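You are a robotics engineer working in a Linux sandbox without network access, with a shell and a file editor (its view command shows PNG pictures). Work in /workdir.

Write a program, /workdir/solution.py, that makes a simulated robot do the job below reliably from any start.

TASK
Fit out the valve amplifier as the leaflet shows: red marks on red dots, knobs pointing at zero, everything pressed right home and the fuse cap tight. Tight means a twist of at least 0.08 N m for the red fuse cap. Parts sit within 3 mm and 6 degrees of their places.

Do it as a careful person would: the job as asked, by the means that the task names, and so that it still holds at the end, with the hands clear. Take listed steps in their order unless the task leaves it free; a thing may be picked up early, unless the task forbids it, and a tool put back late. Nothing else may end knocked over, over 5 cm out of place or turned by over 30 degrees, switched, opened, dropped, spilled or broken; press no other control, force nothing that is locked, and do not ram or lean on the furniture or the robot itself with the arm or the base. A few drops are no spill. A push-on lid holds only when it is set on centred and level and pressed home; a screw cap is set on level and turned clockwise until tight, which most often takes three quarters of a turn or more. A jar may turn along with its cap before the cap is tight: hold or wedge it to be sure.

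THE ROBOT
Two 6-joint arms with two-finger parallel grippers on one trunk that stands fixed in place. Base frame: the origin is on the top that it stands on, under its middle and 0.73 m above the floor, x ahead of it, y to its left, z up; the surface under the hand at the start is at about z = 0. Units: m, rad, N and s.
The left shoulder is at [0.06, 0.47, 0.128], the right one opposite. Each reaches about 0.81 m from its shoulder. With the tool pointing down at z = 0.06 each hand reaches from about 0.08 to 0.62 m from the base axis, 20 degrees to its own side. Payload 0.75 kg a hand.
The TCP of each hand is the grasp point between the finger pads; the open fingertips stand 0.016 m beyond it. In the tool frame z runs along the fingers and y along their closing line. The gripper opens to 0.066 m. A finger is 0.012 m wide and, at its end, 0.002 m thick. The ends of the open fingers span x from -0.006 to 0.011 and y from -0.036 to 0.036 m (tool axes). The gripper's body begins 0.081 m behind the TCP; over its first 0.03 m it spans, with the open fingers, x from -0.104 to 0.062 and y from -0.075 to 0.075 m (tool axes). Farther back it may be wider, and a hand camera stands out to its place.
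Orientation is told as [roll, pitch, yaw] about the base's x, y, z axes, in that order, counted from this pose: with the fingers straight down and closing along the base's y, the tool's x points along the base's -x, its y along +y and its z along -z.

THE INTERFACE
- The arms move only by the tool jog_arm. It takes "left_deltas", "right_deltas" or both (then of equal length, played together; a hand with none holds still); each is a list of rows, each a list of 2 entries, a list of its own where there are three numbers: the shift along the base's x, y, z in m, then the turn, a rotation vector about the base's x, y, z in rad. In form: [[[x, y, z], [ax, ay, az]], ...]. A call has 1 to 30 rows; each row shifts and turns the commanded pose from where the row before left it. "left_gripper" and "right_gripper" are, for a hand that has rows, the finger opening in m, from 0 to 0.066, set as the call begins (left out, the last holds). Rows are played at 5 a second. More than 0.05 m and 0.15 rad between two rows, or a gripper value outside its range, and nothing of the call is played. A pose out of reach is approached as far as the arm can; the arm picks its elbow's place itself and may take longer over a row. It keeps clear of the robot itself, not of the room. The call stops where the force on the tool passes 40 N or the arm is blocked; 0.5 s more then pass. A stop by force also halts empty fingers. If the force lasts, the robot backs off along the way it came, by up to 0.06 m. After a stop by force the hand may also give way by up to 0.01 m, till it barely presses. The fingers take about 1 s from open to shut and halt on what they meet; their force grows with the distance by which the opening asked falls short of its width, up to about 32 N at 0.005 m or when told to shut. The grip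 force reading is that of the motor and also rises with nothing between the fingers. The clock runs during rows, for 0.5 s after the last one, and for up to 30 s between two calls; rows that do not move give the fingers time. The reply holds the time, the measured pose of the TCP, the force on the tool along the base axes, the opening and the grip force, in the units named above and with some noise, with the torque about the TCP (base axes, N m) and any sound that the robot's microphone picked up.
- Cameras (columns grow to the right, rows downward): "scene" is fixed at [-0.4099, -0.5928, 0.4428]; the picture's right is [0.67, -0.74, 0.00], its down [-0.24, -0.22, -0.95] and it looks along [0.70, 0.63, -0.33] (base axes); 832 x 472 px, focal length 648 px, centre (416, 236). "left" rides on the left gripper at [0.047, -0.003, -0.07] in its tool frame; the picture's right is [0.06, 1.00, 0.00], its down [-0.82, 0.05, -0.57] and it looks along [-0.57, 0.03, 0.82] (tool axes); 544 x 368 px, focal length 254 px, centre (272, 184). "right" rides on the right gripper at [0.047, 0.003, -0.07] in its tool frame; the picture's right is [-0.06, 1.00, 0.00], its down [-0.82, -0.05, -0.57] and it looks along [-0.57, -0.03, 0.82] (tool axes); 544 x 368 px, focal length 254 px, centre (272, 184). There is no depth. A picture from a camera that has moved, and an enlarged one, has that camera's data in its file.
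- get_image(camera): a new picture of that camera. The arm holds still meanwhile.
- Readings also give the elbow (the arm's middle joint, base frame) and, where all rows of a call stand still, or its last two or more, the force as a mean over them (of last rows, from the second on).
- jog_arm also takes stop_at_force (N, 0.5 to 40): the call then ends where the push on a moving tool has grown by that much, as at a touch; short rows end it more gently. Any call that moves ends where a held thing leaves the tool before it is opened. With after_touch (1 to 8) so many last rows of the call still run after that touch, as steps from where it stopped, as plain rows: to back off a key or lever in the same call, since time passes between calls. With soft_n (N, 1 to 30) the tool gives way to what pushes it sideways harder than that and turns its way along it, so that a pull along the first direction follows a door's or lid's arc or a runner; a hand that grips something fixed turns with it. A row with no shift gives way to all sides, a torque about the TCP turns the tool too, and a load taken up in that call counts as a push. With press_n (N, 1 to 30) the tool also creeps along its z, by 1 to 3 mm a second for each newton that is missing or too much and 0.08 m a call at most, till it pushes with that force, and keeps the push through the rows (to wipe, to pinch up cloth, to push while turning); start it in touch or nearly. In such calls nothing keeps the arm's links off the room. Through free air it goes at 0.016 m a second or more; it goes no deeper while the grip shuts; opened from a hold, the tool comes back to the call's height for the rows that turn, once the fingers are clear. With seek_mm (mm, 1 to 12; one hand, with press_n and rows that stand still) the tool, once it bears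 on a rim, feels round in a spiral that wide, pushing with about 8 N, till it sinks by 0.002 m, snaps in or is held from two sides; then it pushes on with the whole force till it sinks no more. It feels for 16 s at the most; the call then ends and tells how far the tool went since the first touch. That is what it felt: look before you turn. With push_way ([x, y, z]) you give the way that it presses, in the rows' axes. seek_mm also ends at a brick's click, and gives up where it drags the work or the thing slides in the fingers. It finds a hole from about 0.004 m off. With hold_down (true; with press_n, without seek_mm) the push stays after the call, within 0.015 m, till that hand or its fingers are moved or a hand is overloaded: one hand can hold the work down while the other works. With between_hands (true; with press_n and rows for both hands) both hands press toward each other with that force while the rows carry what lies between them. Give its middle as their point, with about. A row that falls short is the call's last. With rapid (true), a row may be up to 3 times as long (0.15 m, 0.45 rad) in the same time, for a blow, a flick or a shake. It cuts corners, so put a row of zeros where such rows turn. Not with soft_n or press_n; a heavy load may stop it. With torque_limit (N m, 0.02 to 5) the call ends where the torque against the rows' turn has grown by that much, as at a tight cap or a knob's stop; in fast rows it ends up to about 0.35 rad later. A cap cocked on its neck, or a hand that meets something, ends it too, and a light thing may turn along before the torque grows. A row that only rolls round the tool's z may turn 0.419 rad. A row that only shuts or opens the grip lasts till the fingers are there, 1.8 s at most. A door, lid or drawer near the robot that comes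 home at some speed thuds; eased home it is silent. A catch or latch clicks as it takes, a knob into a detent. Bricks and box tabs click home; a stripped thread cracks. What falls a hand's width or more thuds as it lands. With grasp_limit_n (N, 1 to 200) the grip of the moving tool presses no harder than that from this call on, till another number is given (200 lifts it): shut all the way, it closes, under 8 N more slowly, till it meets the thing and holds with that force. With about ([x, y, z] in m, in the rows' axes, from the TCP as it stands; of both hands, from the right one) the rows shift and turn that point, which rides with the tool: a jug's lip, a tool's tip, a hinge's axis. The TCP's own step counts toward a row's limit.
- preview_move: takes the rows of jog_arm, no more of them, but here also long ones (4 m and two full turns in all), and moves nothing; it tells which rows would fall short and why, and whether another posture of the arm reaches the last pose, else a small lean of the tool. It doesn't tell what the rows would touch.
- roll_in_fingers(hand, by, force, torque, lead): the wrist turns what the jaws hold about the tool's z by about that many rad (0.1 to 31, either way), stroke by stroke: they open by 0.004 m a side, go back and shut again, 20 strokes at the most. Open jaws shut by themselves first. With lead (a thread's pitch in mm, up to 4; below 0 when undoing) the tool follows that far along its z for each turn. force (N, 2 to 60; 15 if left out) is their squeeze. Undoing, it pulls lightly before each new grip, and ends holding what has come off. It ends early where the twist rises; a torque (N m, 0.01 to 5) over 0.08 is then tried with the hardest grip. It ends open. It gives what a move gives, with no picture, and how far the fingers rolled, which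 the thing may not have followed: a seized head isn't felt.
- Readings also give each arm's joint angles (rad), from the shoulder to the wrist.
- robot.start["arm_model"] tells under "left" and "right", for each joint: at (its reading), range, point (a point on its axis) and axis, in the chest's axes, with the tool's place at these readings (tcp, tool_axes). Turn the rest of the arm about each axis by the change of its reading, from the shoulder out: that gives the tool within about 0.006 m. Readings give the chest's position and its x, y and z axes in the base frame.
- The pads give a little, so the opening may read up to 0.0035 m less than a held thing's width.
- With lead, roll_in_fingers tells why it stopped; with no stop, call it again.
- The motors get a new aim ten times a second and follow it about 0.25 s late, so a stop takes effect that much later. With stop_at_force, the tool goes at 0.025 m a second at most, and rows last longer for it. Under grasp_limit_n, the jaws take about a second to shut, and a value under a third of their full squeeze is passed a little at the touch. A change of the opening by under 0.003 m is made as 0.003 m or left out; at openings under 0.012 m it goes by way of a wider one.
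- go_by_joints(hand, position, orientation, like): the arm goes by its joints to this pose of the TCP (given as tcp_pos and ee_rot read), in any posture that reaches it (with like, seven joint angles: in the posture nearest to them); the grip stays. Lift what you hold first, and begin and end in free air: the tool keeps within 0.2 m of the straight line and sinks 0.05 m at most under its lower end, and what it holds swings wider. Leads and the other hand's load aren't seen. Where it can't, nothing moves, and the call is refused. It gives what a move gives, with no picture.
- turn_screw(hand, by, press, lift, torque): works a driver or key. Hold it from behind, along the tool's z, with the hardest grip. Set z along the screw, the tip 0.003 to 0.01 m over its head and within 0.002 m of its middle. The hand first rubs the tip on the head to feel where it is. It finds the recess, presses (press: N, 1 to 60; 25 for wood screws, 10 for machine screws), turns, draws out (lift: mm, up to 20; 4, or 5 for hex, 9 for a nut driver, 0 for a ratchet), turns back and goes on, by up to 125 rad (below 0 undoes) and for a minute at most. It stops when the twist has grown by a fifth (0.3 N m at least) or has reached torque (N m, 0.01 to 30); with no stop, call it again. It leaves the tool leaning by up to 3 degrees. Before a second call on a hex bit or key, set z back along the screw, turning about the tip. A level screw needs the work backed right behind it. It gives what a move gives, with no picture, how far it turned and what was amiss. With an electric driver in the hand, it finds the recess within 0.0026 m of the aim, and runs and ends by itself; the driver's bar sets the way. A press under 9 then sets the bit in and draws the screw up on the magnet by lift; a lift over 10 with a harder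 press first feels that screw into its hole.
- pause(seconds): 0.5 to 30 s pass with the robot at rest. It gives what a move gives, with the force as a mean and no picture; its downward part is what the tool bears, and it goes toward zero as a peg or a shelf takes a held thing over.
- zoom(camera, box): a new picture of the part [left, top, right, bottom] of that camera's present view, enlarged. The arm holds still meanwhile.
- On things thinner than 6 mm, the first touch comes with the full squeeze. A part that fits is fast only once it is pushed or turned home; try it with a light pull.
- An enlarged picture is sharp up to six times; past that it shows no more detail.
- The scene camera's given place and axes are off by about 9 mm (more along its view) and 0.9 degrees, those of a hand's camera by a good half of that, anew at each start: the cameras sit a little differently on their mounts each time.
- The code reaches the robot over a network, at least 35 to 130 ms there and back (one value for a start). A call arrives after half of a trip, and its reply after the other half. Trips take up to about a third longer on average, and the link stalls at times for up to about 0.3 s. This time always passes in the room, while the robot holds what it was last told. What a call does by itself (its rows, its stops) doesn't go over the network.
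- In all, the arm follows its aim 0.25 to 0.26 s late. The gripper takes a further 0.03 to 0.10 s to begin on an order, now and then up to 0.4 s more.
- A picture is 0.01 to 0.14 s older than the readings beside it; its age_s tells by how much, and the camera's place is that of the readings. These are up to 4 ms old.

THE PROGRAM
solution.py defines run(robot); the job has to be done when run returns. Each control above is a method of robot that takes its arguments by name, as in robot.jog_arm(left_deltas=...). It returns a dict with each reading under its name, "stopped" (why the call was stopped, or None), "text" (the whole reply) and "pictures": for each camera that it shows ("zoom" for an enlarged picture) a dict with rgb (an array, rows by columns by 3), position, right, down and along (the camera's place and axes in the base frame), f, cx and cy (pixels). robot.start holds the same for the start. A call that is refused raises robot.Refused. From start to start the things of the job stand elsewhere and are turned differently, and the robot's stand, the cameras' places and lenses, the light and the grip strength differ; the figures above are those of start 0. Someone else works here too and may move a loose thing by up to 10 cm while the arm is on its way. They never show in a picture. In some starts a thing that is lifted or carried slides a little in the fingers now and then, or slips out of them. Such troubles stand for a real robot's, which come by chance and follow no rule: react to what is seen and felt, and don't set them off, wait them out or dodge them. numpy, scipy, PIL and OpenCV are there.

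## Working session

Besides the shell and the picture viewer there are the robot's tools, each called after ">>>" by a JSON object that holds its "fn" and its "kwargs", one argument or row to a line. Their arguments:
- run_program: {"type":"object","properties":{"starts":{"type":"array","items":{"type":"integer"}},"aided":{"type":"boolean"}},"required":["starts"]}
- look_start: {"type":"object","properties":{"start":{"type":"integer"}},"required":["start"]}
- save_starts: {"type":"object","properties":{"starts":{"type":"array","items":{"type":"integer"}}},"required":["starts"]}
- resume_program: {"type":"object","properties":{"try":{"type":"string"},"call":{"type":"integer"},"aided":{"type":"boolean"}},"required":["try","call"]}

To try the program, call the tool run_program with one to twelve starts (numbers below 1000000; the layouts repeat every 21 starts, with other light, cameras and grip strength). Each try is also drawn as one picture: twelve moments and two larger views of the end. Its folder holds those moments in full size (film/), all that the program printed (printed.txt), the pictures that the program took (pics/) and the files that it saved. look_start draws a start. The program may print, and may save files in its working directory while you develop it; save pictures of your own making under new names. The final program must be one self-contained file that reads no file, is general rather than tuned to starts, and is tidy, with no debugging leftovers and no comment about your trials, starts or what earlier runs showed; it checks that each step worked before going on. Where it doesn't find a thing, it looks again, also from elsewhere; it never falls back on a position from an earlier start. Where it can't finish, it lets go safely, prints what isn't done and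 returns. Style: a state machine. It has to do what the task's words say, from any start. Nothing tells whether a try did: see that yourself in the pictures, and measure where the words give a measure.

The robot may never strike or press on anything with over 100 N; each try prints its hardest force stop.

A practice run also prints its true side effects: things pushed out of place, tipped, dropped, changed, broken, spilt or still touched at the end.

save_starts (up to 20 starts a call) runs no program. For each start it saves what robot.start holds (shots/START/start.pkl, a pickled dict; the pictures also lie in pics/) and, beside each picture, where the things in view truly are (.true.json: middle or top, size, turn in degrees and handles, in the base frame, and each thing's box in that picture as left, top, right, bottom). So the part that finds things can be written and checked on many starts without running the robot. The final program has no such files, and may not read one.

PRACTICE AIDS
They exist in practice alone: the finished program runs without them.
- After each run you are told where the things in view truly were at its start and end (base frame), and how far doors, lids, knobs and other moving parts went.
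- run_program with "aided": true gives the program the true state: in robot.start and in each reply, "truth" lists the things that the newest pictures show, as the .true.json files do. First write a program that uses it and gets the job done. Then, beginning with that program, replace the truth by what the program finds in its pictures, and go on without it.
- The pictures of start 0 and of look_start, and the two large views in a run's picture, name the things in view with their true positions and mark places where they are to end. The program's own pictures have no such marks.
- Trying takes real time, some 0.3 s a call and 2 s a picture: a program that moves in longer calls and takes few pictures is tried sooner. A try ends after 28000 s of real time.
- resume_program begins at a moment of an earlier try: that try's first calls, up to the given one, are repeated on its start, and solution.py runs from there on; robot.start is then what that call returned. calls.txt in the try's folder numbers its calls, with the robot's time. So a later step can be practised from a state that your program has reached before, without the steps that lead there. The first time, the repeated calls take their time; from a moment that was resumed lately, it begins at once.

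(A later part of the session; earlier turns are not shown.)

```bash
cd /workdir && cat src/00_head.py src/01_trace.py src/10_geometry.py src/20_kinematics.py src/30_arm.py
```

```text
"""Fits out the valve amplifier: valves, capacitor, fuse, fuse cap, knobs and guard.

Units are m, rad, N and s unless a name or a comment says otherwise. A pose is a 4 x 4 matrix.
"""
import copy
import itertools
from dataclasses import dataclass, field
from enum import Enum, auto
from functools import cached_property, partial

import cv2
import numpy as np
from scipy.optimize import least_squares, linear_sum_assignment
from scipy.spatial import ConvexHull
from scipy.spatial.transform import Rotation

MM = 0.001
DEG = np.pi / 180
UP = np.array([0.0, 0.0, 1.0])


class Setback(Exception):
    """A step did not work; the message says how that showed."""


class NoWay(Setback):
    """An arm has not moved, since there is no free way to its goal."""


class Missing(Setback):
    """A thing is not where it was."""

    def __init__(self, thing):
        super().__init__(f"the {thing.kind.name} is not where it was")
def trace(tag, **values):
    pass
# ------------------------------------------------------------------------------------------------
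# Geometry
# ------------------------------------------------------------------------------------------------

def shift(vector):
    """The pose(s) that move by a vector."""
    vector = np.asarray(vector, float)
    pose = np.zeros(vector.shape[:-1] + (4, 4)) + np.eye(4)
    pose[..., :3, 3] = vector
    return pose


def turn(axis, angle):
    """The pose(s) that turn about the axis 'x', 'y' or 'z'."""
    angle = np.asarray(angle, float)
    i, j = {"x": (1, 2), "y": (2, 0), "z": (0, 1)}[axis]
    pose = np.zeros(angle.shape + (4, 4)) + np.eye(4)
    pose[..., i, i] = pose[..., j, j] = np.cos(angle)
    pose[..., j, i] = np.sin(angle)
    pose[..., i, j] = -np.sin(angle)
    return pose


def motion(vector):
    """The pose for six numbers: a shift, then a rotation vector."""
    pose = shift(vector[:3])
    pose[:3, :3] = cv2.Rodrigues(np.array(vector[3:6], float))[0]
    return pose


def rotation_vector(pose):
    return Rotation.from_matrix(pose[..., :3, :3]).as_rotvec()


def numbers(pose):
    """The six numbers of a pose; undoes motion()."""
    return np.concatenate([pose[..., :3, 3], rotation_vector(pose)], -1)


def inverse(pose):
    return np.linalg.inv(pose)


def moved(pose, points):
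    """Points (n x 3) given in the frame of the pose(s), told in the frame outside."""
    return np.asarray(points, float) @ np.swapaxes(pose[..., :3, :3], -1, -2) + pose[..., None, :3, 3]


def place(pose, point=(0, 0, 0)):
    """One point given in the frame of the pose(s), told in the frame outside."""
    return pose[..., :3, :3] @ np.asarray(point, float) + pose[..., :3, 3]


def on_table(x, y, yaw, z=0.0):
    return shift(np.stack(np.broadcast_arrays(x, y, z), -1)) @ turn("z", yaw)


def heading(pose):
    """The direction of a pose's x axis, seen from above."""
    return np.arctan2(pose[..., 1, 0], pose[..., 0, 0])


def flattened(pose):
    return on_table(pose[0, 3], pose[1, 3], heading(pose))


def lean(pose):
    """The angle between a pose's z axis and the upright."""
    return np.arccos(np.clip(pose[..., 2, 2], -1, 1))


def wrapped(angle):
    return (angle + np.pi) % (2 * np.pi) - np.pi


def length(vectors):
    return np.linalg.norm(vectors, axis=-1)


def unit(vectors):
    return vectors / (length(vectors)[..., None] + 1e-12)


def grid(*axes):
    """All combinations of the values, one array for each list of values."""
    return [values.ravel() for values in np.meshgrid(*axes, indexing="ij")]


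def circle(count):
    return np.arange(count) * 2 * np.pi / count


def between(first, last, count):
    """Poses from the first to the last along a straight line, both included."""
    share = np.linspace(0, 1, count)[:, None]
    poses = shift(place(first) + share * (place(last) - place(first)))
    swing = rotation_vector(last @ inverse(first))
    poses[:, :3, :3] = Rotation.from_rotvec(share * swing).as_matrix() @ first[:3, :3]
    return poses


def pointing(azimuth, tilt, roll):
    """Tool orientation(s): the fingers lean from straight down toward the azimuth, then roll."""
    return turn("z", azimuth) @ turn("y", np.pi - np.asarray(tilt)) @ turn("z", roll)
# ------------------------------------------------------------------------------------------------
# Kinematics of one arm. The six joints: waist, shoulder, elbow, forearm roll, wrist, tool roll.
# ------------------------------------------------------------------------------------------------

SIDES = {"left": 1, "right": -1}
SHOULDER = np.array([0.06, 0.47, 0.128])
UPPER_ARM = np.array([0.0596, 0.0, 0.3])
FOREARM = 0.3
HAND = 0.1998
# The ranges that are used: short of the stops, of the robot's body and of the singular postures.
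JOINT_LOW = np.array([-1.33, -1.2, 0.5, -3.02, 0.15, -3.02])
JOINT_HIGH = np.array([1.33, 1.2, 2.9, 3.02, 2.16, 3.02])


def shoulder_of(side):
    return SHOULDER * [1, side, 1]


def link_poses(side, joints):
    """The frames after each of the six joints, and the tool's."""
    joints = np.moveaxis(np.asarray(joints, float), -1, 0)
    waist = shift(shoulder_of(side)) @ turn("z", joints[0])
    upper_arm = waist @ turn("y", joints[1])
    elbow = upper_arm @ shift(UPPER_ARM) @ turn("y", joints[2])
    forearm = elbow @ shift(UP * FOREARM) @ turn("z", joints[3])
    wrist = forearm @ turn("y", joints[4])
    hand = wrist @ turn("z", joints[5])
    return waist, upper_arm, elbow, forearm, wrist, hand, hand @ shift(UP * HAND)


def tool_pose(side, joints):
    return link_poses(side, joints)[-1]


def solve_joints(side, tool, bend=1):
    """The joints for tool pose(s), NaN where out of reach; bend is the sign of the wrist's angle."""
    wrist = place(tool, -UP * HAND) - shoulder_of(side)
    waist = np.arctan2(wrist[..., 1], wrist[..., 0])
    upper, crook = length(UPPER_ARM), np.arctan2(UPPER_ARM[0], UPPER_ARM[2])
    cosine = (length(wrist) ** 2 - upper ** 2 - FOREARM ** 2) / (2 * upper * FOREARM)
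    fold = np.arccos(np.clip(cosine, -1, 1))
    shoulder = (np.arctan2(length(wrist[..., :2]), wrist[..., 2]) - crook
                - np.arctan2(FOREARM * np.sin(fold), upper + FOREARM * np.cos(fold)))
    rest = turn("y", -shoulder - fold - crook) @ turn("z", -waist) @ tool
    joints = np.stack([waist, shoulder, fold + crook,
                       np.arctan2(bend * rest[..., 1, 2], bend * rest[..., 0, 2]),
                       bend * lean(rest),
                       np.arctan2(bend * rest[..., 2, 1], -bend * rest[..., 2, 0])], -1)
    return np.where(np.abs(cosine)[..., None] <= 1, joints, np.nan)


def jacobian(side, joints, point):
    """How a point on the hand moves (rows 0 to 2) and turns (rows 3 to 5) with each joint."""
    frames = link_poses(side, joints)
    columns = []
    for frame, index in zip(frames, (2, 1, 1, 2, 1, 2)):
        axis = frame[..., :3, index]
        columns.append(np.concatenate([np.cross(axis, point - place(frame)), axis], -1))
    return np.stack(columns, -1)
# ------------------------------------------------------------------------------------------------
# One arm with its gripper and camera. The joints are soft and stick, so every move leads the
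# motors' aim by the sag and the friction, and exact moves are corrected on the readings.
# ------------------------------------------------------------------------------------------------

WIDE_OPEN = 0.066
STAND_OFF = 0.06
STICKING = np.array([4.0, 9.0, 7.5, 3.0, 3.5, 5.0]) * 1e-3
COMPLIANCE = np.array([6.5, 5.0, 5.0, 8.0, 10.0, 60.0]) * 1e-3
SAG_PER_LEVER = np.array([[0, 25, 0, 0, 0, 0], [0, 32, 37, 0, 0, 0], [0, 0, 0, 88, 60, 0]]) * 1e-3
ROW_SHIFT, ROW_TURN, ROWS_PER_CALL = 0.046, 0.138, 30
MOST_FORCE = 34.0
STILL_ROW = [[0.0, 0.0, 0.0], [0.0, 0.0, 0.0]]


def camera_pose(picture):
    left, _, right = np.linalg.svd(np.array([picture[key] for key in ("right", "down", "along")]).T)
    pose = shift(picture["position"])
    pose[:3, :3] = left @ right
    return pose


class Link:
    """The robot's controls, with the newest readings and the count of parts heard to snap home."""

    def __init__(self, robot):
        self.robot = robot
        self.readings = robot.start
        self.snaps = 0

    def call(self, control, **arguments):
        try:
            reply = getattr(self.robot, control)(**arguments)
        except self.robot.Refused as refusal:
            raise Setback(f"{control} was refused: {refusal}") from refusal
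        if "left_tcp_pos" in reply:
            self.readings = reply
        self.snaps += ("snap" in str(reply.get("heard"))) - ("pop" in str(reply.get("heard")))
        return reply


class Arm:
    def __init__(self, link, name):
        self.link, self.name, self.side = link, name, SIDES[name]
        self.offsets = np.zeros(6)
        self.lead = np.zeros(6)
        self.gap = WIDE_OPEN
        self.held = self.grip = None
        self.refused = []
        picture = link.robot.start["pictures"][name]
        self.mount = self.given_mount = inverse(self.read_pose()) @ camera_pose(picture)
        self.size = np.array(picture["rgb"].shape[1::-1])
        self.focal = picture["f"]

    # Readings

    def reading(self, key):
        return np.array(self.link.readings[f"{self.name}_{key}"], float)

    def read_pose(self):
        pose = shift(self.reading("tcp_pos"))
        pose[:3, :3] = Rotation.from_euler("xyz", self.reading("ee_rot")).as_matrix()
        return pose @ turn("y", np.pi)

    def read_joints(self):
        """The motors' angles; the tool's pose gives them with more digits than their own reading."""
        rough = self.reading("joint angles")[[0, 1, 3, 4, 5, 6]] * [-self.side, 1, 1, -self.side, 1, -self.side]
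        fine = solve_joints(self.side, self.read_pose(), 1 if rough[4] >= 0 else -1)
        return fine if np.all(np.abs(fine - rough) < 0.01) else rough

    @property
    def joints(self):
        return self.read_joints() + self.offsets

    @property
    def tool(self):
        return tool_pose(self.side, self.joints)

    @property
    def opening(self):
        return float(self.reading("opening"))

    # What it holds

    def carried(self):
        """The held thing, with its pose brought up to date."""
        self.held.pose = self.tool @ inverse(self.grip.pose)
        return self.held

    @property
    def load(self):
        """The held thing as balls in the tool's frame."""
        return None if self.held is None else np.column_stack(placed_balls(inverse(self.grip.pose), self.held.kind.balls))

    def has_lost_hold(self):
        return self.held is not None and self.opening < max(self.grip.width - 0.012, 1.2 * MM)

    # Reach

    def solve(self, tools, margin=0.0):
        """The joints for tool pose(s), NaN where out of reach or within the margin of a limit."""
        joints = solve_joints(self.side, tools)
        return np.where(self.leeway(joints)[..., None] >= margin, joints, np.nan)

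    def leeway(self, joints):
        """How far the joints are from their limits and from postures that the robot has refused."""
        motors = joints - self.offsets
        return np.min([np.minimum(motors - JOINT_LOW, JOINT_HIGH - motors).min(-1),
                       *(length(joints - posture) - 0.15 for posture in self.refused)], 0)

    def within_range(self, joints):
        return np.clip(joints, JOINT_LOW + self.offsets + 0.1, JOINT_HIGH + self.offsets - 0.1)

    # Motion

    def sag(self, joints):
        frames = link_poses(self.side, joints)
        masses = place(frames[2]), place(frames[3]), place(frames[5], UP * HAND / 2)
        return -sum(per_lever * jacobian(self.side, joints, point)[..., 2, :]
                    for per_lever, point in zip(SAG_PER_LEVER, masses))

    def aim_for(self, joints, lead):
        return tool_pose(self.side, joints - self.offsets - self.sag(joints) + lead)

    def plan_rows(self, path, pace):
        """Rows that run through the joint path, easing in and out, and the aim's lead at their end."""
        path = np.vstack([self.joints, path])
        steps = np.maximum(1, np.ceil(np.abs(np.diff(path, axis=0)).max(1) / 0.02)).astype(int)
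        dense = np.vstack([np.linspace(a, b, n, endpoint=False) for a, b, n in zip(path, path[1:], steps)]
                          + [path[-1]])
        leads = [self.lead]
        for step in np.diff(dense, axis=0):
            leads.append(np.clip(leads[-1] + 4 * step, -STICKING, STICKING))
        aims = self.aim_for(dense, np.array(leads))
        effort = np.maximum(length(np.diff(place(aims), axis=0)) / ROW_SHIFT,
                            length(rotation_vector(aims[1:] @ inverse(aims[:-1]))) / ROW_TURN)
        effort = np.maximum(effort, np.abs(np.diff(dense, axis=0)).max(1) / 0.25)
        progress = np.concatenate([[0], np.cumsum(effort + 1e-9)])
        speeds = np.ones(int(progress[-1] / pace + 2.0))
        speeds[[0, -1]] = 0.5
        marks = np.concatenate([[0], np.cumsum(speeds)]) * progress[-1] / speeds.sum()
        table = np.hstack([dense, leads])
        samples = np.array([np.interp(marks, progress, column) for column in table.T]).T
        return self.rows_through(self.aim_for(samples[:, :6], samples[:, 6:])), leads[-1]

    @staticmethod
    def rows_through(aims):
        shifts = np.diff(place(aims), axis=0)
        turns = rotation_vector(aims[1:] @ inverse(aims[:-1]))
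        return [[a.tolist(), b.tolist()] for a, b in zip(shifts, turns)]

    def jog(self, rows, gap=None, **options):
        if gap is not None:
            self.gap = float(np.clip(gap, 0, WIDE_OPEN))
            options[f"{self.name}_gripper"] = self.gap
        return self.link.call("jog_arm", **{f"{self.name}_deltas": rows}, **options)

    def can_follow(self, path):
        """Whether the robot's own check lets the whole path through."""
        rows, _ = self.plan_rows(path, 1.0)
        merged = []
        for chunk in np.array_split(np.array(rows), min(len(rows), ROWS_PER_CALL)):
            swing = np.eye(4)
            for vector in chunk[:, 1]:
                swing = motion([0, 0, 0, *vector]) @ swing
            merged.append([chunk[:, 0].sum(0).tolist(), rotation_vector(swing).tolist()])
        reply = self.link.call("preview_move", **{f"{self.name}_deltas": merged})
        return "fall short" not in reply["text"]

    def follow(self, path, pace=1.0, gap=None):
        """Runs through a joint path; a stop or a row that falls short is a setback."""
        rows, self.lead = self.plan_rows(path, pace)
        for first in range(0, len(rows), ROWS_PER_CALL):
            reply = self.jog(rows[first:first + ROWS_PER_CALL], gap)
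            if reply["stopped"] or "out of reach" in reply["text"]:
                self.lead = np.zeros(6)
                raise Setback(f"the {self.name} arm was held up: {reply['stopped'] or 'out of reach'}")

    def reach(self, tools):
        """The joints for tool pose(s) that have to be in reach."""
        joints = self.solve(tools, margin=-0.012)
        if not np.isfinite(joints).all():
            raise Setback(f"the {self.name} arm cannot reach that far")
        return joints

    def line(self, tool, pace=0.25, gap=None):
        """Takes the tool along a straight line."""
        self.follow(self.reach(between(self.tool, tool, 8)[1:]), pace, gap)

    def back_off(self, way, distance=STAND_OFF):
        """Takes the tool that way, as far as is in reach."""
        joints = self.solve(shift(np.linspace(0, distance, 9)[1:, None] * way) @ self.tool, margin=-0.012)
        path = list(itertools.takewhile(lambda posture: np.isfinite(posture[0]), joints))
        if path:
            self.follow(path, 0.2)

    def rates(self, joints, way):
        """How fast the joints turn (rad/m) while the tool goes that way."""
        return np.linalg.solve(jacobian(self.side, joints, place(tool_pose(self.side, joints))), [*way, 0, 0, 0])

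    def lead_along(self, joints, way):
        """The lead that keeps the joints going while the tool goes that way."""
        return STICKING * np.clip(self.rates(joints, way) / 0.3, -1, 1)

    def settle(self, target, onward, point=(0, 0, 0), tolerance=0.7 * MM, tries=4):
        """Brings a point of the tool's frame to where the target pose puts it.

        Each try backs off a little and comes in again the way that the tool is to go on, so the
        joints stick alike each time and the error that was read can be taken off.
        """
        goal = self.reach(target)
        sweep = np.where(self.rates(goal, onward) < 0, -1, 1) * STICKING * np.array([[-2], [-2], [-0.8], [0.1], [0.7], [1], [1]])
        for attempt in range(tries):
            miss = place(self.tool, point) - place(target, point)
            miss -= 0.6 * onward * (miss @ onward)
            if length(miss) < tolerance:
                break
            start, aims = self.aim_for(self.joints, self.lead), self.aim_for(goal, sweep)
            self.jog(self.rows_through(np.concatenate([between(start, aims[0], 3)[:-1], aims])))
            self.lead = sweep[-1]

    def push(self, target, way, point, limit):
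        """Takes a point of the tool's frame along the way to where the target pose puts it.

        Where it is held up, the aim is led by as much as the soft joints give under a force along
        the way alone, till something snaps home or the force has grown by limit(distance left).
        Returns the distance left.
        """
        aim, force, felt, snaps = self.aim_for(self.joints, self.lead), 0.0, [], self.link.snaps
        left = (place(target, point) - place(self.tool, point)) @ way
        while left > 0.6 * MM:
            pose = shift(-way * max(left - 2.5 * MM, 0)) @ target
            goal = self.reach(pose)
            torques = jacobian(self.side, goal, place(pose, point))[:3].T @ way * force
            aim, last = self.aim_for(goal, self.lead_along(goal, way) + COMPLIANCE * torques), aim
            reply = self.jog(self.rows_through(between(last, aim, 3)))
            left, before = (place(target, point) - place(self.tool, point)) @ way, left
            felt.append(-self.reading("wrist_force") @ way)
            trace("push", arm=self, force=force, left=left, miss=numbers(inverse(shift(place(target, point))) @ self.tool @ inverse(target) @ shift(place(target, point))), reply=reply)
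            if reply["stopped"]:
                self.lead = np.zeros(6)
                return left
            if before - left < MM:
                most = min(min(felt[:2]) + limit(left), MOST_FORCE)
                if self.link.snaps > snaps or felt[-1] > most or force > limit(left) + 6:
                    break
                force += 2.5
            elif before - left > 4 * MM:
                force = max(force - 2.5, 0.0)
        self.lead = solve_joints(self.side, aim) - self.read_joints() + self.sag(self.joints)
        return left

    def relax(self, way):
        """Takes the force off after a push."""
        lead = self.lead_along(self.joints, way) / 2
        self.jog(self.rows_through(between(self.aim_for(self.joints, self.lead), self.aim_for(self.joints, lead), 4)))
        self.lead = lead

    def set_gap(self, gap, **options):
        return self.jog([STILL_ROW] * 4, gap, **options)

    # Camera

    def look(self, points=None, margin=0.0):
        """A picture, enlarged round the points if there are any."""
        if points is None:
            return View(self.link.call("get_image", camera=self.name)["pictures"][self.name], self)
        local = moved(inverse(self.tool @ self.mount), points)
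        depth = np.maximum(local[:, 2:], 0.02)
        pixels = self.size / 2 + self.focal * local[:, :2] / depth
        room = self.focal * margin / depth
        low = np.clip((pixels - room).min(0), 0, self.size)
        high = np.clip((pixels + room).max(0), 0, self.size)
        share = np.clip(((high - low) / self.size).max(), 1 / 5, 1)
        if share > 0.9:
            return self.look()
        half = self.size * share / 2
        middle = np.clip((low + high) / 2, half, self.size - half)
        box = np.round([*(middle - half), *(middle + half)]).astype(int).tolist()
        return View(self.link.call("zoom", camera=self.name, box=box)["pictures"]["zoom"], self)
```

```bash
cd /workdir && cat src/40_space.py src/50_view.py src/52_chassis.py
```

```text
# ------------------------------------------------------------------------------------------------
# Free space. The robot is a set of balls, everything else a set of boxes and cylinders.
# ------------------------------------------------------------------------------------------------

# Balls as x, y, z and radius in the tool's frame; a finger's y counts from its pad.
FINGER_BALLS = MM * np.array([
    [-1.5, 1, 14, 2.5], [6.5, 1, 14, 2.5], [-2, 2.5, 6, 4], [7, 2.5, 6, 4], [-5, 5.5, -5, 6], [9, 5.5, -5, 6],
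    [-9, 9.5, -18, 9], [12, 9.5, -18, 9], [-13, 13, -33, 12], [15, 13, -33, 12],
    [-16, 17, -50, 14], [18, 17, -50, 14], [0, 20, -64, 16]])
HAND_BALLS = MM * np.array(
    [[x, y, -99, 22] for x in (-7, 9) for y in (-58, -30, 0, 30, 58)]
    + [[51, 0, -73, 12], [35, 0, -80, 12], [-45, 0, -115, 24], [-82, -14, -123, 30], [-82, 14, -123, 30],
       [0, 0, -135, 36], [0, 0, -170, 42], [0, 0, -205, 50]])
FOREARM_BALLS = MM * np.array([[0, 0, z, 38] for z in (0, 50, 100, 150, 200, 250)])


@dataclass
class Solid:
    """A box about the middle of its pose or, if round, a cylinder along its z."""
    pose: np.ndarray
    half: tuple
    round: bool = False

    def distance(self, points):
        local = np.abs((points - place(self.pose)) @ self.pose[:3, :3])
        if self.round:
            excess = np.stack([np.hypot(local[..., 0], local[..., 1]) - self.half[0],
                               local[..., 2] - self.half[2]], -1)
        else:
            excess = local - self.half
        return length(np.maximum(excess, 0)) + np.minimum(excess.max(-1), 0)

    def at(self, pose):
        return Solid(pose @ self.pose, self.half, self.round)

    @property
    def corners(self):
        return self.balls()[:, :3]

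    def balls(self):
        """Small balls that stand for the solid when it is carried."""
        points = np.stack(grid(*(np.linspace(-half, half, int(half / 0.02) + 2) for half in self.half)), -1)
        if self.round:
            points[:, :2] *= self.half[0] / np.maximum(length(points[:, :2]), self.half[0])[:, None]
        return np.column_stack([moved(self.pose, points), np.full(len(points), 3 * MM)])


def box(low, high):
    low, high = np.array(low, float), np.array(high, float)
    return Solid(shift((low + high) / 2), tuple((high - low) / 2))


def cylinder(radius, bottom, top, x=0.0, y=0.0):
    return Solid(shift([x, y, (bottom + top) / 2]), (radius, radius, (top - bottom) / 2), True)


def rod(start, end, radius):
    way = np.subtract(end, start)
    pose = shift(start) @ turn("z", np.arctan2(way[1], way[0])) @ turn("y", np.arctan2(length(way[:2]), way[2]))
    return cylinder(radius, 0, length(way)).at(pose)


TABLE = box([-2, -2, -1], [2, 2, 0])
ROBOT_BODY = [cylinder(0.055, 0, 0.09), rod([0, 0, 0.05], [-0.22, 0, 0.75], 0.035),
              *(cylinder(radius, 0, top, *shoulder_of(side)[:2]) for side in SIDES.values()
                for radius, top in ((0.113, 0.095), (0.06, 0.2)))]
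WORK_LIMITS = [box([0.70, -2, 0], [2, 2, 2]), box([-2, 0.62, 0], [2, 2, 2])]


def gripper_balls(gap):
    finger = FINGER_BALLS + [0, gap / 2, 0, 0]
    return np.vstack([finger, finger * [1, -1, 1, 1], HAND_BALLS])


def placed_balls(poses, balls):
    return moved(poses, balls[:, :3]), balls[:, 3]


def clearance(centres, radii, solids):
    """The least distance between balls (... x n x 3) and solids."""
    least = np.full(centres.shape[:-2], np.inf)
    flat = centres.reshape(-1, *centres.shape[-2:])
    if not len(flat):
        return least
    low, high = flat.min(0), flat.max(0)
    middles, reach = (low + high) / 2, length(high - low) / 2 + radii + 0.05
    for solid in solids:
        near = solid.distance(middles) < reach
        if near.any():
            least = np.minimum(least, (solid.distance(centres[..., near, :]) - radii[near]).min(-1))
    return np.minimum(least, 0.05)


def arm_clearance(arm, joints, solids, gap, load=None):
    """The least distance of an arm, and of the balls of its load, from the solids."""
    frames = link_poses(arm.side, joints)
    balls = gripper_balls(gap) if load is None else np.vstack([gripper_balls(gap), load])
    groups = [placed_balls(frames[6], balls), placed_balls(frames[2], FOREARM_BALLS)]
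    centres, radii = zip(*groups)
    return clearance(np.concatenate(centres, -2), np.concatenate(radii), solids)


def arm_solids(arm, joints):
    """An arm as an obstacle for the other one."""
    frames = link_poses(arm.side, joints)
    hand = [box([-0.03, -0.08, -0.125], [0.035, 0.08, -0.07]), box([-0.11, -0.04, -0.155], [0, 0.04, -0.095]),
            box([0.02, -0.015, -0.09], [0.065, 0.015, -0.06]), cylinder(0.05, -0.24, -0.11),
            box([-0.025, -arm.gap / 2 - 0.032, -0.07], [0.027, arm.gap / 2 + 0.032, -0.02]),
            box([-0.014, -arm.gap / 2 - 0.016, -0.02], [0.017, arm.gap / 2 + 0.016, 0.016])]
    return ([solid.at(frames[6]) for solid in hand]
            + [rod(place(frames[1]), place(frames[2]), 0.07), rod(place(frames[2]), place(frames[3]), 0.045)])


def sampled(path, step=0.03):
    legs = [np.linspace(a, b, int(np.abs(b - a).max() / step) + 2) for a, b in zip(path, path[1:])]
    return np.vstack(legs)


def travel(first, last):
    """A measure of the time between two postures."""
    return length((last - first) * [1.5, 1.5, 1.2, 0.7, 0.8, 0.6])


def drawn_in(joints, share):
    """The posture with the wrist drawn up and toward the shoulder, the hand leaning as before."""
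    change = share * (np.array([-0.45, 1.5]) - joints[1:3])
    return joints + [0, change[0], change[1], 0, -change.sum() * np.cos(joints[3]), 0]


def explore(arm, start, goal, free, random):
    """A free joint path found by growing a tree from each end, or None."""
    trees = [[start]], [[goal]]
    for attempt in range(400):
        own, other = trees[attempt % 2], trees[1 - attempt % 2]
        scatter = random.normal(size=6) * [0.3, 0.2, 0.25, 0.6, 0.4, 0.8] * random.uniform(0.1, 1.2) ** 2
        aim = arm.within_range(drawn_in(own[random.integers(len(own))][-1], random.uniform(0, 0.8) ** 2) + scatter)
        branch, meeting = (min(tree, key=lambda twig: travel(twig[-1], aim)) for tree in (own, other))
        if free([branch[-1], aim]):
            own.append([*branch, aim])
            if free([aim, meeting[-1]]):
                path = (own[-1] + meeting[::-1])[::-1 if attempt % 2 else 1]
                for index in range(len(path) - 2, 0, -1):
                    if free([path[index - 1], path[index + 1]]):
                        del path[index]
    return None


def routes(arm, goal, solids, gap, load, random):
    """Yields free joint paths from where the arm is to the goal, each with the pace that suits it."""
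    start = arm.joints
    ends = arm_clearance(arm, np.array([start, goal]), solids, gap, load) - 1.5 * MM

    def free(path):
        joints = sampled(path)
        needed = np.minimum(ends[0] + 2 * margin * travel(start, joints), ends[1] + 2 * margin * travel(goal, joints))
        return all(np.all(arm_clearance(arm, joints[::step], solids, gap, load) >= np.minimum(needed[::step], margin))
                   for step in (6, 1))

    options = [[]] + [[drawn_in((start + goal) / 2, share)] for share in (0.3, 0.6, 1.0)]
    options += [[drawn_in(start, a), drawn_in(goal, b)] for a in (0.2, 0.5, 1.0) for b in (0.2, 0.5, 1.0)]
    paths = sorted((np.array([start, *arm.within_range(np.reshape(option, (-1, 6))), goal]) for option in options),
                   key=lambda path: travel(path[:-1], path[1:]).sum())
    for margin, pace in ((0.02, 1.0), (0.009, 0.4)):
        yield from ((path[1:], pace) for path in itertools.islice(filter(free, paths), 2))
        path = explore(arm, start, goal, free, random)
        if path is not None:
            yield path[1:], 0.6 * pace
# ------------------------------------------------------------------------------------------------
# Pictures
# ------------------------------------------------------------------------------------------------

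# The corners of a finger as x, y (from its pad) and z in the tool's frame.
FINGER_OUTLINE = MM * np.array([
    [x, y, z] for z, xs, ys in ((17, (-6, 10), (-1.5, 4)), (-10, (-14, 17), (-1, 15)), (-55, (-25, 30), (0, 32)))
    for x in xs for y in ys])


def finger_corners(tool, opening):
    """For each finger the points that enclose it."""
    return [moved(tool, (FINGER_OUTLINE + [0, opening / 2, 0]) * [1, side, 1]) for side in (1, -1)]


class View:
    """A hand camera's picture, the pose of that camera, and where the picture is of use."""

    def __init__(self, picture, arm):
        self.rgb = picture["rgb"].astype(np.float32)
        self.focal = picture["f"]
        self.centre = np.array([picture["cx"], picture["cy"]]) - 0.5
        self.size = np.array(self.rgb.shape[1::-1])
        self.arm, self.motors, self.opening = arm, arm.read_joints(), arm.opening
        self.tool = arm.tool
        self.pose = self.tool @ arm.mount
        self.smoothed = {}
        self.free = np.ones(self.rgb.shape[:2], np.uint8)
        self.blot(finger_corners(self.tool, self.opening))

    def blot(self, bodies):
        """Leaves out what the bodies, each given by its corners, cover."""
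        self.free = self.free.copy()
        for corners in bodies:
            if ((corners - place(self.pose)) @ self.pose[:3, 2]).max() > 0.02:
                pixels = np.clip(self.project(corners), -2e4, 2e4)
                cv2.fillConvexPoly(self.free, cv2.convexHull(np.round(pixels).astype(np.int32)), 0)
        self.inner = cv2.erode(self.free, np.ones((7, 7), np.uint8), borderValue=0)

    def without(self, bodies):
        view = copy.copy(self)
        view.blot(bodies)
        return view

    def taken_from(self, pose):
        view = copy.copy(self)
        view.pose = pose
        return view

    def project(self, points, pose=None):
        """Where points lie in the picture; the pose, if given, is the camera's in their frame."""
        pose = self.pose if pose is None else pose
        local = (np.asarray(points) - place(pose)) @ pose[:3, :3]
        return self.centre + self.focal * local[..., :2] / np.maximum(local[..., 2:], 1e-3)

    def rays(self, pixels):
        flat = (np.asarray(pixels, float) - self.centre) / self.focal
        return np.concatenate([flat, np.ones_like(flat[..., :1])], -1) @ self.pose[:3, :3].T

    def on_level(self, pixels, height):
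        """The points at a height that lie behind the pixels."""
        rays = self.rays(pixels)
        return place(self.pose) + rays * (height - self.pose[2, 3]) / np.minimum(rays[..., 2:], -1e-3)

    def shows(self, pixels):
        return sample(self.free, pixels, cv2.INTER_NEAREST) > 0

    def shows_well(self, pixels):
        return sample(self.inner, pixels, cv2.INTER_NEAREST) > 0

    def logs(self, blur):
        """The logarithms of the colours, blurred by about so many pixels."""
        level = round(2 * np.log2(max(blur, 0.6)))
        if level not in self.smoothed:
            self.smoothed[level] = np.log(cv2.GaussianBlur(self.rgb, (0, 0), 2 ** (level / 2)) + 12)
        return self.smoothed[level]


def sample(image, pixels, method=cv2.INTER_LINEAR):
    """The image's values at the pixels (... x 2), zero outside it."""
    flat = np.asarray(pixels, np.float32).reshape(-1, 2)
    count = len(flat)
    padded = np.zeros((count // 1024 + 1, 1024, 2), np.float32)
    padded.reshape(-1, 2)[:count] = np.clip(flat, -10, 1e4)
    values = cv2.remap(image, padded, None, method).reshape(-1, *image.shape[2:])[:count]
    return values.reshape(np.shape(pixels)[:-1] + image.shape[2:])


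def plane(xs, ys, z):
    """The points of a level raster, rows by columns."""
    x, y = np.meshgrid(xs, ys)
    return np.stack([x, y, np.full_like(x, z)], -1)


def peak_offset(before, at, after):
    """Where between its neighbours a sampled peak lies."""
    return np.clip(0.5 * (before - after) / np.minimum(before - 2 * at + after, -1e-9), -1, 1)
# ------------------------------------------------------------------------------------------------
# The chassis. Its frame lies on the table under its middle, x along it and y toward its back.
# ------------------------------------------------------------------------------------------------

PLATE = 0.048
SOCKET_TOP = PLATE + 3 * MM
VALVE_SOCKETS = MM * np.array([[-104, 26], [-56, 26], [-4, 26]])
CAPACITOR_SOCKET = MM * np.array([56, 38])
VALVE_PINS = MM * np.array([[0, 9.75], [-8, 0], [8, 0], [0, -6.5]])
CAPACITOR_PINS = MM * np.array([[-7, 4], [7, 4], [0, -8.5]])
JACKS = MM * np.array([[-130, 54], [-130, -2], [24, 54], [24, -2]])
SHAFTS = MM * np.array([[-80, -46], [-10, -46]])
FUSE_HOLDER = MM * np.array([112, -42])
CHASSIS_SOLIDS = [box([-0.152, -0.077, 0], [0.152, 0.077, PLATE + MM]), box([0.08, 0.0, 0], [0.14, 0.07, 0.096])]
# How far the chassis may seem off the table, and tilted, before and after the arms are calibrated.
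UNCALIBRATED, CALIBRATED = (0.03, 0.08), (1.5 * MM, 0.005)

# Round marks on the plate: radius, half width of the patch in quarter radii, weights of R, G and B.
SPOT_KINDS = {"hole": (1.9 * MM, 7, (-1, 0, 0)), "red": (2.6 * MM, 6, (1, -1, 0)),
              "jack": (2.2 * MM, 5, (-1, 0, 0)), "dot": (0.9 * MM, 8, (1, 0, 0)),
              "socket": (17 * MM, 6, (1, 0, 0))}
SPOTS = ([("hole", (*(socket + pin), SOCKET_TOP)) for socket in VALVE_SOCKETS for pin in VALVE_PINS]
         + [("hole", (*(CAPACITOR_SOCKET + pin), SOCKET_TOP)) for pin in CAPACITOR_PINS]
         + [("red", (x, y - 20 * MM, PLATE)) for x, y in (*VALVE_SOCKETS, CAPACITOR_SOCKET)]
         + [("jack", (x, y, PLATE + MM)) for x, y in JACKS]
         + [("dot", (x + 21 * MM * np.cos(angle), y + 21 * MM * np.sin(angle), PLATE))
            for x, y in SHAFTS for angle in DEG * (240 - 30 * np.arange(10))])
SPOT_PLACES = np.array([point for _, point in SPOTS])


def find_spot(view, channel, camera, kind, point, reach):
    """The pixel of a round mark within reach of the point, or None."""
    radius, half, _ = SPOT_KINDS[kind]
    step = radius / 4
    count = int(reach / step) + half + 1
    steps = np.arange(-count, count + 1) * step
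    pixels = view.project(plane(steps, steps, 0.0) + point, camera)
    if not view.shows(pixels[count, count]):
        return None
    patch = sample(channel, pixels)
    rows, columns = np.mgrid[-half:half + 1, -half:half + 1]
    disc = cv2.GaussianBlur(np.clip(4.5 - np.hypot(rows, columns), 0, 1).astype(np.float32), (0, 0), 1.0)
    likeness = cv2.matchTemplate(patch, disc, cv2.TM_CCOEFF_NORMED)
    contrast = cv2.matchTemplate(patch, disc, cv2.TM_CCOEFF) / (disc.var() * disc.size)
    inner = np.where(contrast > 12, likeness, 0)[1:-1, 1:-1]
    row, column = np.add(np.unravel_index(inner.argmax(), inner.shape), 1)
    if inner.max() < 0.72:
        return None
    offset = np.array([column + peak_offset(*likeness[row, column - 1:column + 2]),
                       row + peak_offset(*likeness[row - 1:row + 2, column])]) + half - count
    return view.project(point + np.append(offset * step, 0), camera)


def fit_chassis(view, chassis, points, pixels, noise, doubt):
    """Fits the chassis to the pixels; doubt is how far it may seem off the table or tilted."""
    seen_from = inverse(chassis) @ view.pose
    centre = shift(points.mean(0))

    def correction(x):
        return centre @ motion(x) @ inverse(centre)

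    def misses(x):
        errors = (view.project(moved(correction(x), points), seen_from) - pixels) / noise
        errors /= (1 + (errors ** 2).sum(1, keepdims=True) / 4) ** 0.35
        pose = chassis @ correction(x)
        return np.concatenate([errors.ravel(), [place(pose, place(centre))[2] - centre[2, 3]] / doubt[:1],
                               pose[:2, 2] / doubt[1]])

    chassis = chassis @ correction(least_squares(misses, np.zeros(6), x_scale=0.01, method="lm").x)
    return chassis, length(view.project(moved(chassis, points)) - pixels)


def track_chassis(view, chassis, doubt, reaches=(4 * MM, 2 * MM, 1 * MM)):
    """The chassis pose near the given one that the marks show, and which marks were seen."""
    channels = {kind: view.rgb @ np.float32(weights) for kind, (_, _, weights) in SPOT_KINDS.items()}
    pixel_size = length(place(view.pose) - place(chassis, UP * PLATE)) / view.focal
    noise = max(0.3, 0.15 * MM / pixel_size)
    for reach in reaches:
        camera = inverse(chassis) @ view.pose
        found = [(index, find_spot(view, channels[kind], camera, kind, SPOT_PLACES[index], reach))
                 for index, (kind, _) in enumerate(SPOTS)]
        found = [(index, pixel) for index, pixel in found if pixel is not None]
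        if len(found) < 4:
            return chassis, np.array([], int)
        indices, pixels = map(np.array, zip(*found))
        chassis, errors = fit_chassis(view, chassis, SPOT_PLACES[indices], pixels,
                                      max(noise, reach / pixel_size / 5), np.array(doubt))
    return chassis, indices[errors < 3 * noise]


def chassis_pattern(cell):
    """How green, and how white, the chassis looks from above."""
    points = plane(np.arange(-0.165, 0.165, cell), np.arange(-0.09, 0.09, cell), 0.0)[..., :2]

    def patch(middle, half):
        return (np.abs(points - middle) < half).all(-1)

    white = np.any([patch(socket, 17 * MM) for socket in (*VALVE_SOCKETS, CAPACITOR_SOCKET)], 0)
    green = patch([0, 0], [0.14, 0.075]) & ~white & ~patch([0.11, 0.035], [0.028, 0.035])
    return np.float32(np.stack([green, white], -1)), points[0, 0]


def guess_chassis(view, scales):
    """Rough chassis poses, the likeliest first."""
    cell = 4 * MM
    pattern, corner = chassis_pattern(cell)
    smooth = cv2.GaussianBlur(view.rgb, (0, 0), max(0.5, view.focal * cell / view.pose[2, 3] / 2))
    red, green, blue = np.moveaxis(smooth + 8, -1, 0)
    greenness = np.clip((np.minimum(green, blue) / red - 1.1) / 0.25, 0, 1)
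    whiteness = np.clip(smooth.min(-1) / np.median(smooth[view.free > 0]) - 1.2, 0, 0.8)
    looks = np.float32(np.stack([greenness, whiteness], -1) * view.free[..., None])
    cells = np.arange(-100, 100)
    guesses = []
    for yaw, scale in itertools.product(circle(90), scales):
        frame = on_table(0.36, 0, yaw, PLATE)
        points = moved(frame, plane(cells * cell * scale, cells * cell * scale, 0.0))
        _, score, _, at = cv2.minMaxLoc(cv2.matchTemplate(sample(looks, view.project(points)), pattern,
                                                          cv2.TM_CCOEFF_NORMED))
        guesses.append((score, yaw, scale, place(frame, [*(((cells[0] + np.array(at)) * cell - corner) * scale), 0])))
    chosen = []
    for score, yaw, scale, middle in sorted(guesses, key=lambda guess: -guess[0])[:40]:
        if all(abs(wrapped(yaw - heading(other))) > 7 * DEG for other in chosen):
            middle = place(view.pose) + (middle - place(view.pose)) / scale
            chosen.append(shift(middle - UP * PLATE) @ turn("z", yaw))
    return chosen[:3] + [chosen[0] @ turn("z", np.pi)]


def onto_sockets(view, chassis, doubt):
    """Draws a rough pose onto the white sockets, as far as they are still bare."""
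    red = cv2.GaussianBlur(view.rgb[..., 0], (0, 0), 3 * MM * view.focal / length(place(view.pose) - place(chassis)))
    points = np.array([[x, y, SOCKET_TOP] for x, y in (*VALVE_SOCKETS, CAPACITOR_SOCKET)])
    found = [(point, find_spot(view, red, inverse(chassis) @ view.pose, "socket", point, 14 * MM)) for point in points]
    found = [(point, pixel) for point, pixel in found if pixel is not None]
    if len(found) < 3:
        return chassis
    return fit_chassis(view, chassis, *map(np.array, zip(*found)), 1.5, np.array(doubt))[0]


def search_chassis(view, doubt, expected=None):
    """The chassis where it is expected or anywhere in the picture: its pose and the marks that were seen."""
    reaches = 5 * MM, 5 * MM, 3 * MM, 2 * MM, MM
    best = (None, []) if expected is None else track_chassis(view, expected, doubt, reaches)
    if len(best[1]) < 24:
        for guess in guess_chassis(view, (1.0,) if doubt is CALIBRATED else (0.92, 1.0, 1.08)):
            found = track_chassis(view, onto_sockets(view, guess, doubt), doubt, reaches)
            best = max(best, found, key=lambda entry: len(entry[1]))
            if len(best[1]) >= 24:
                break
    return best
```

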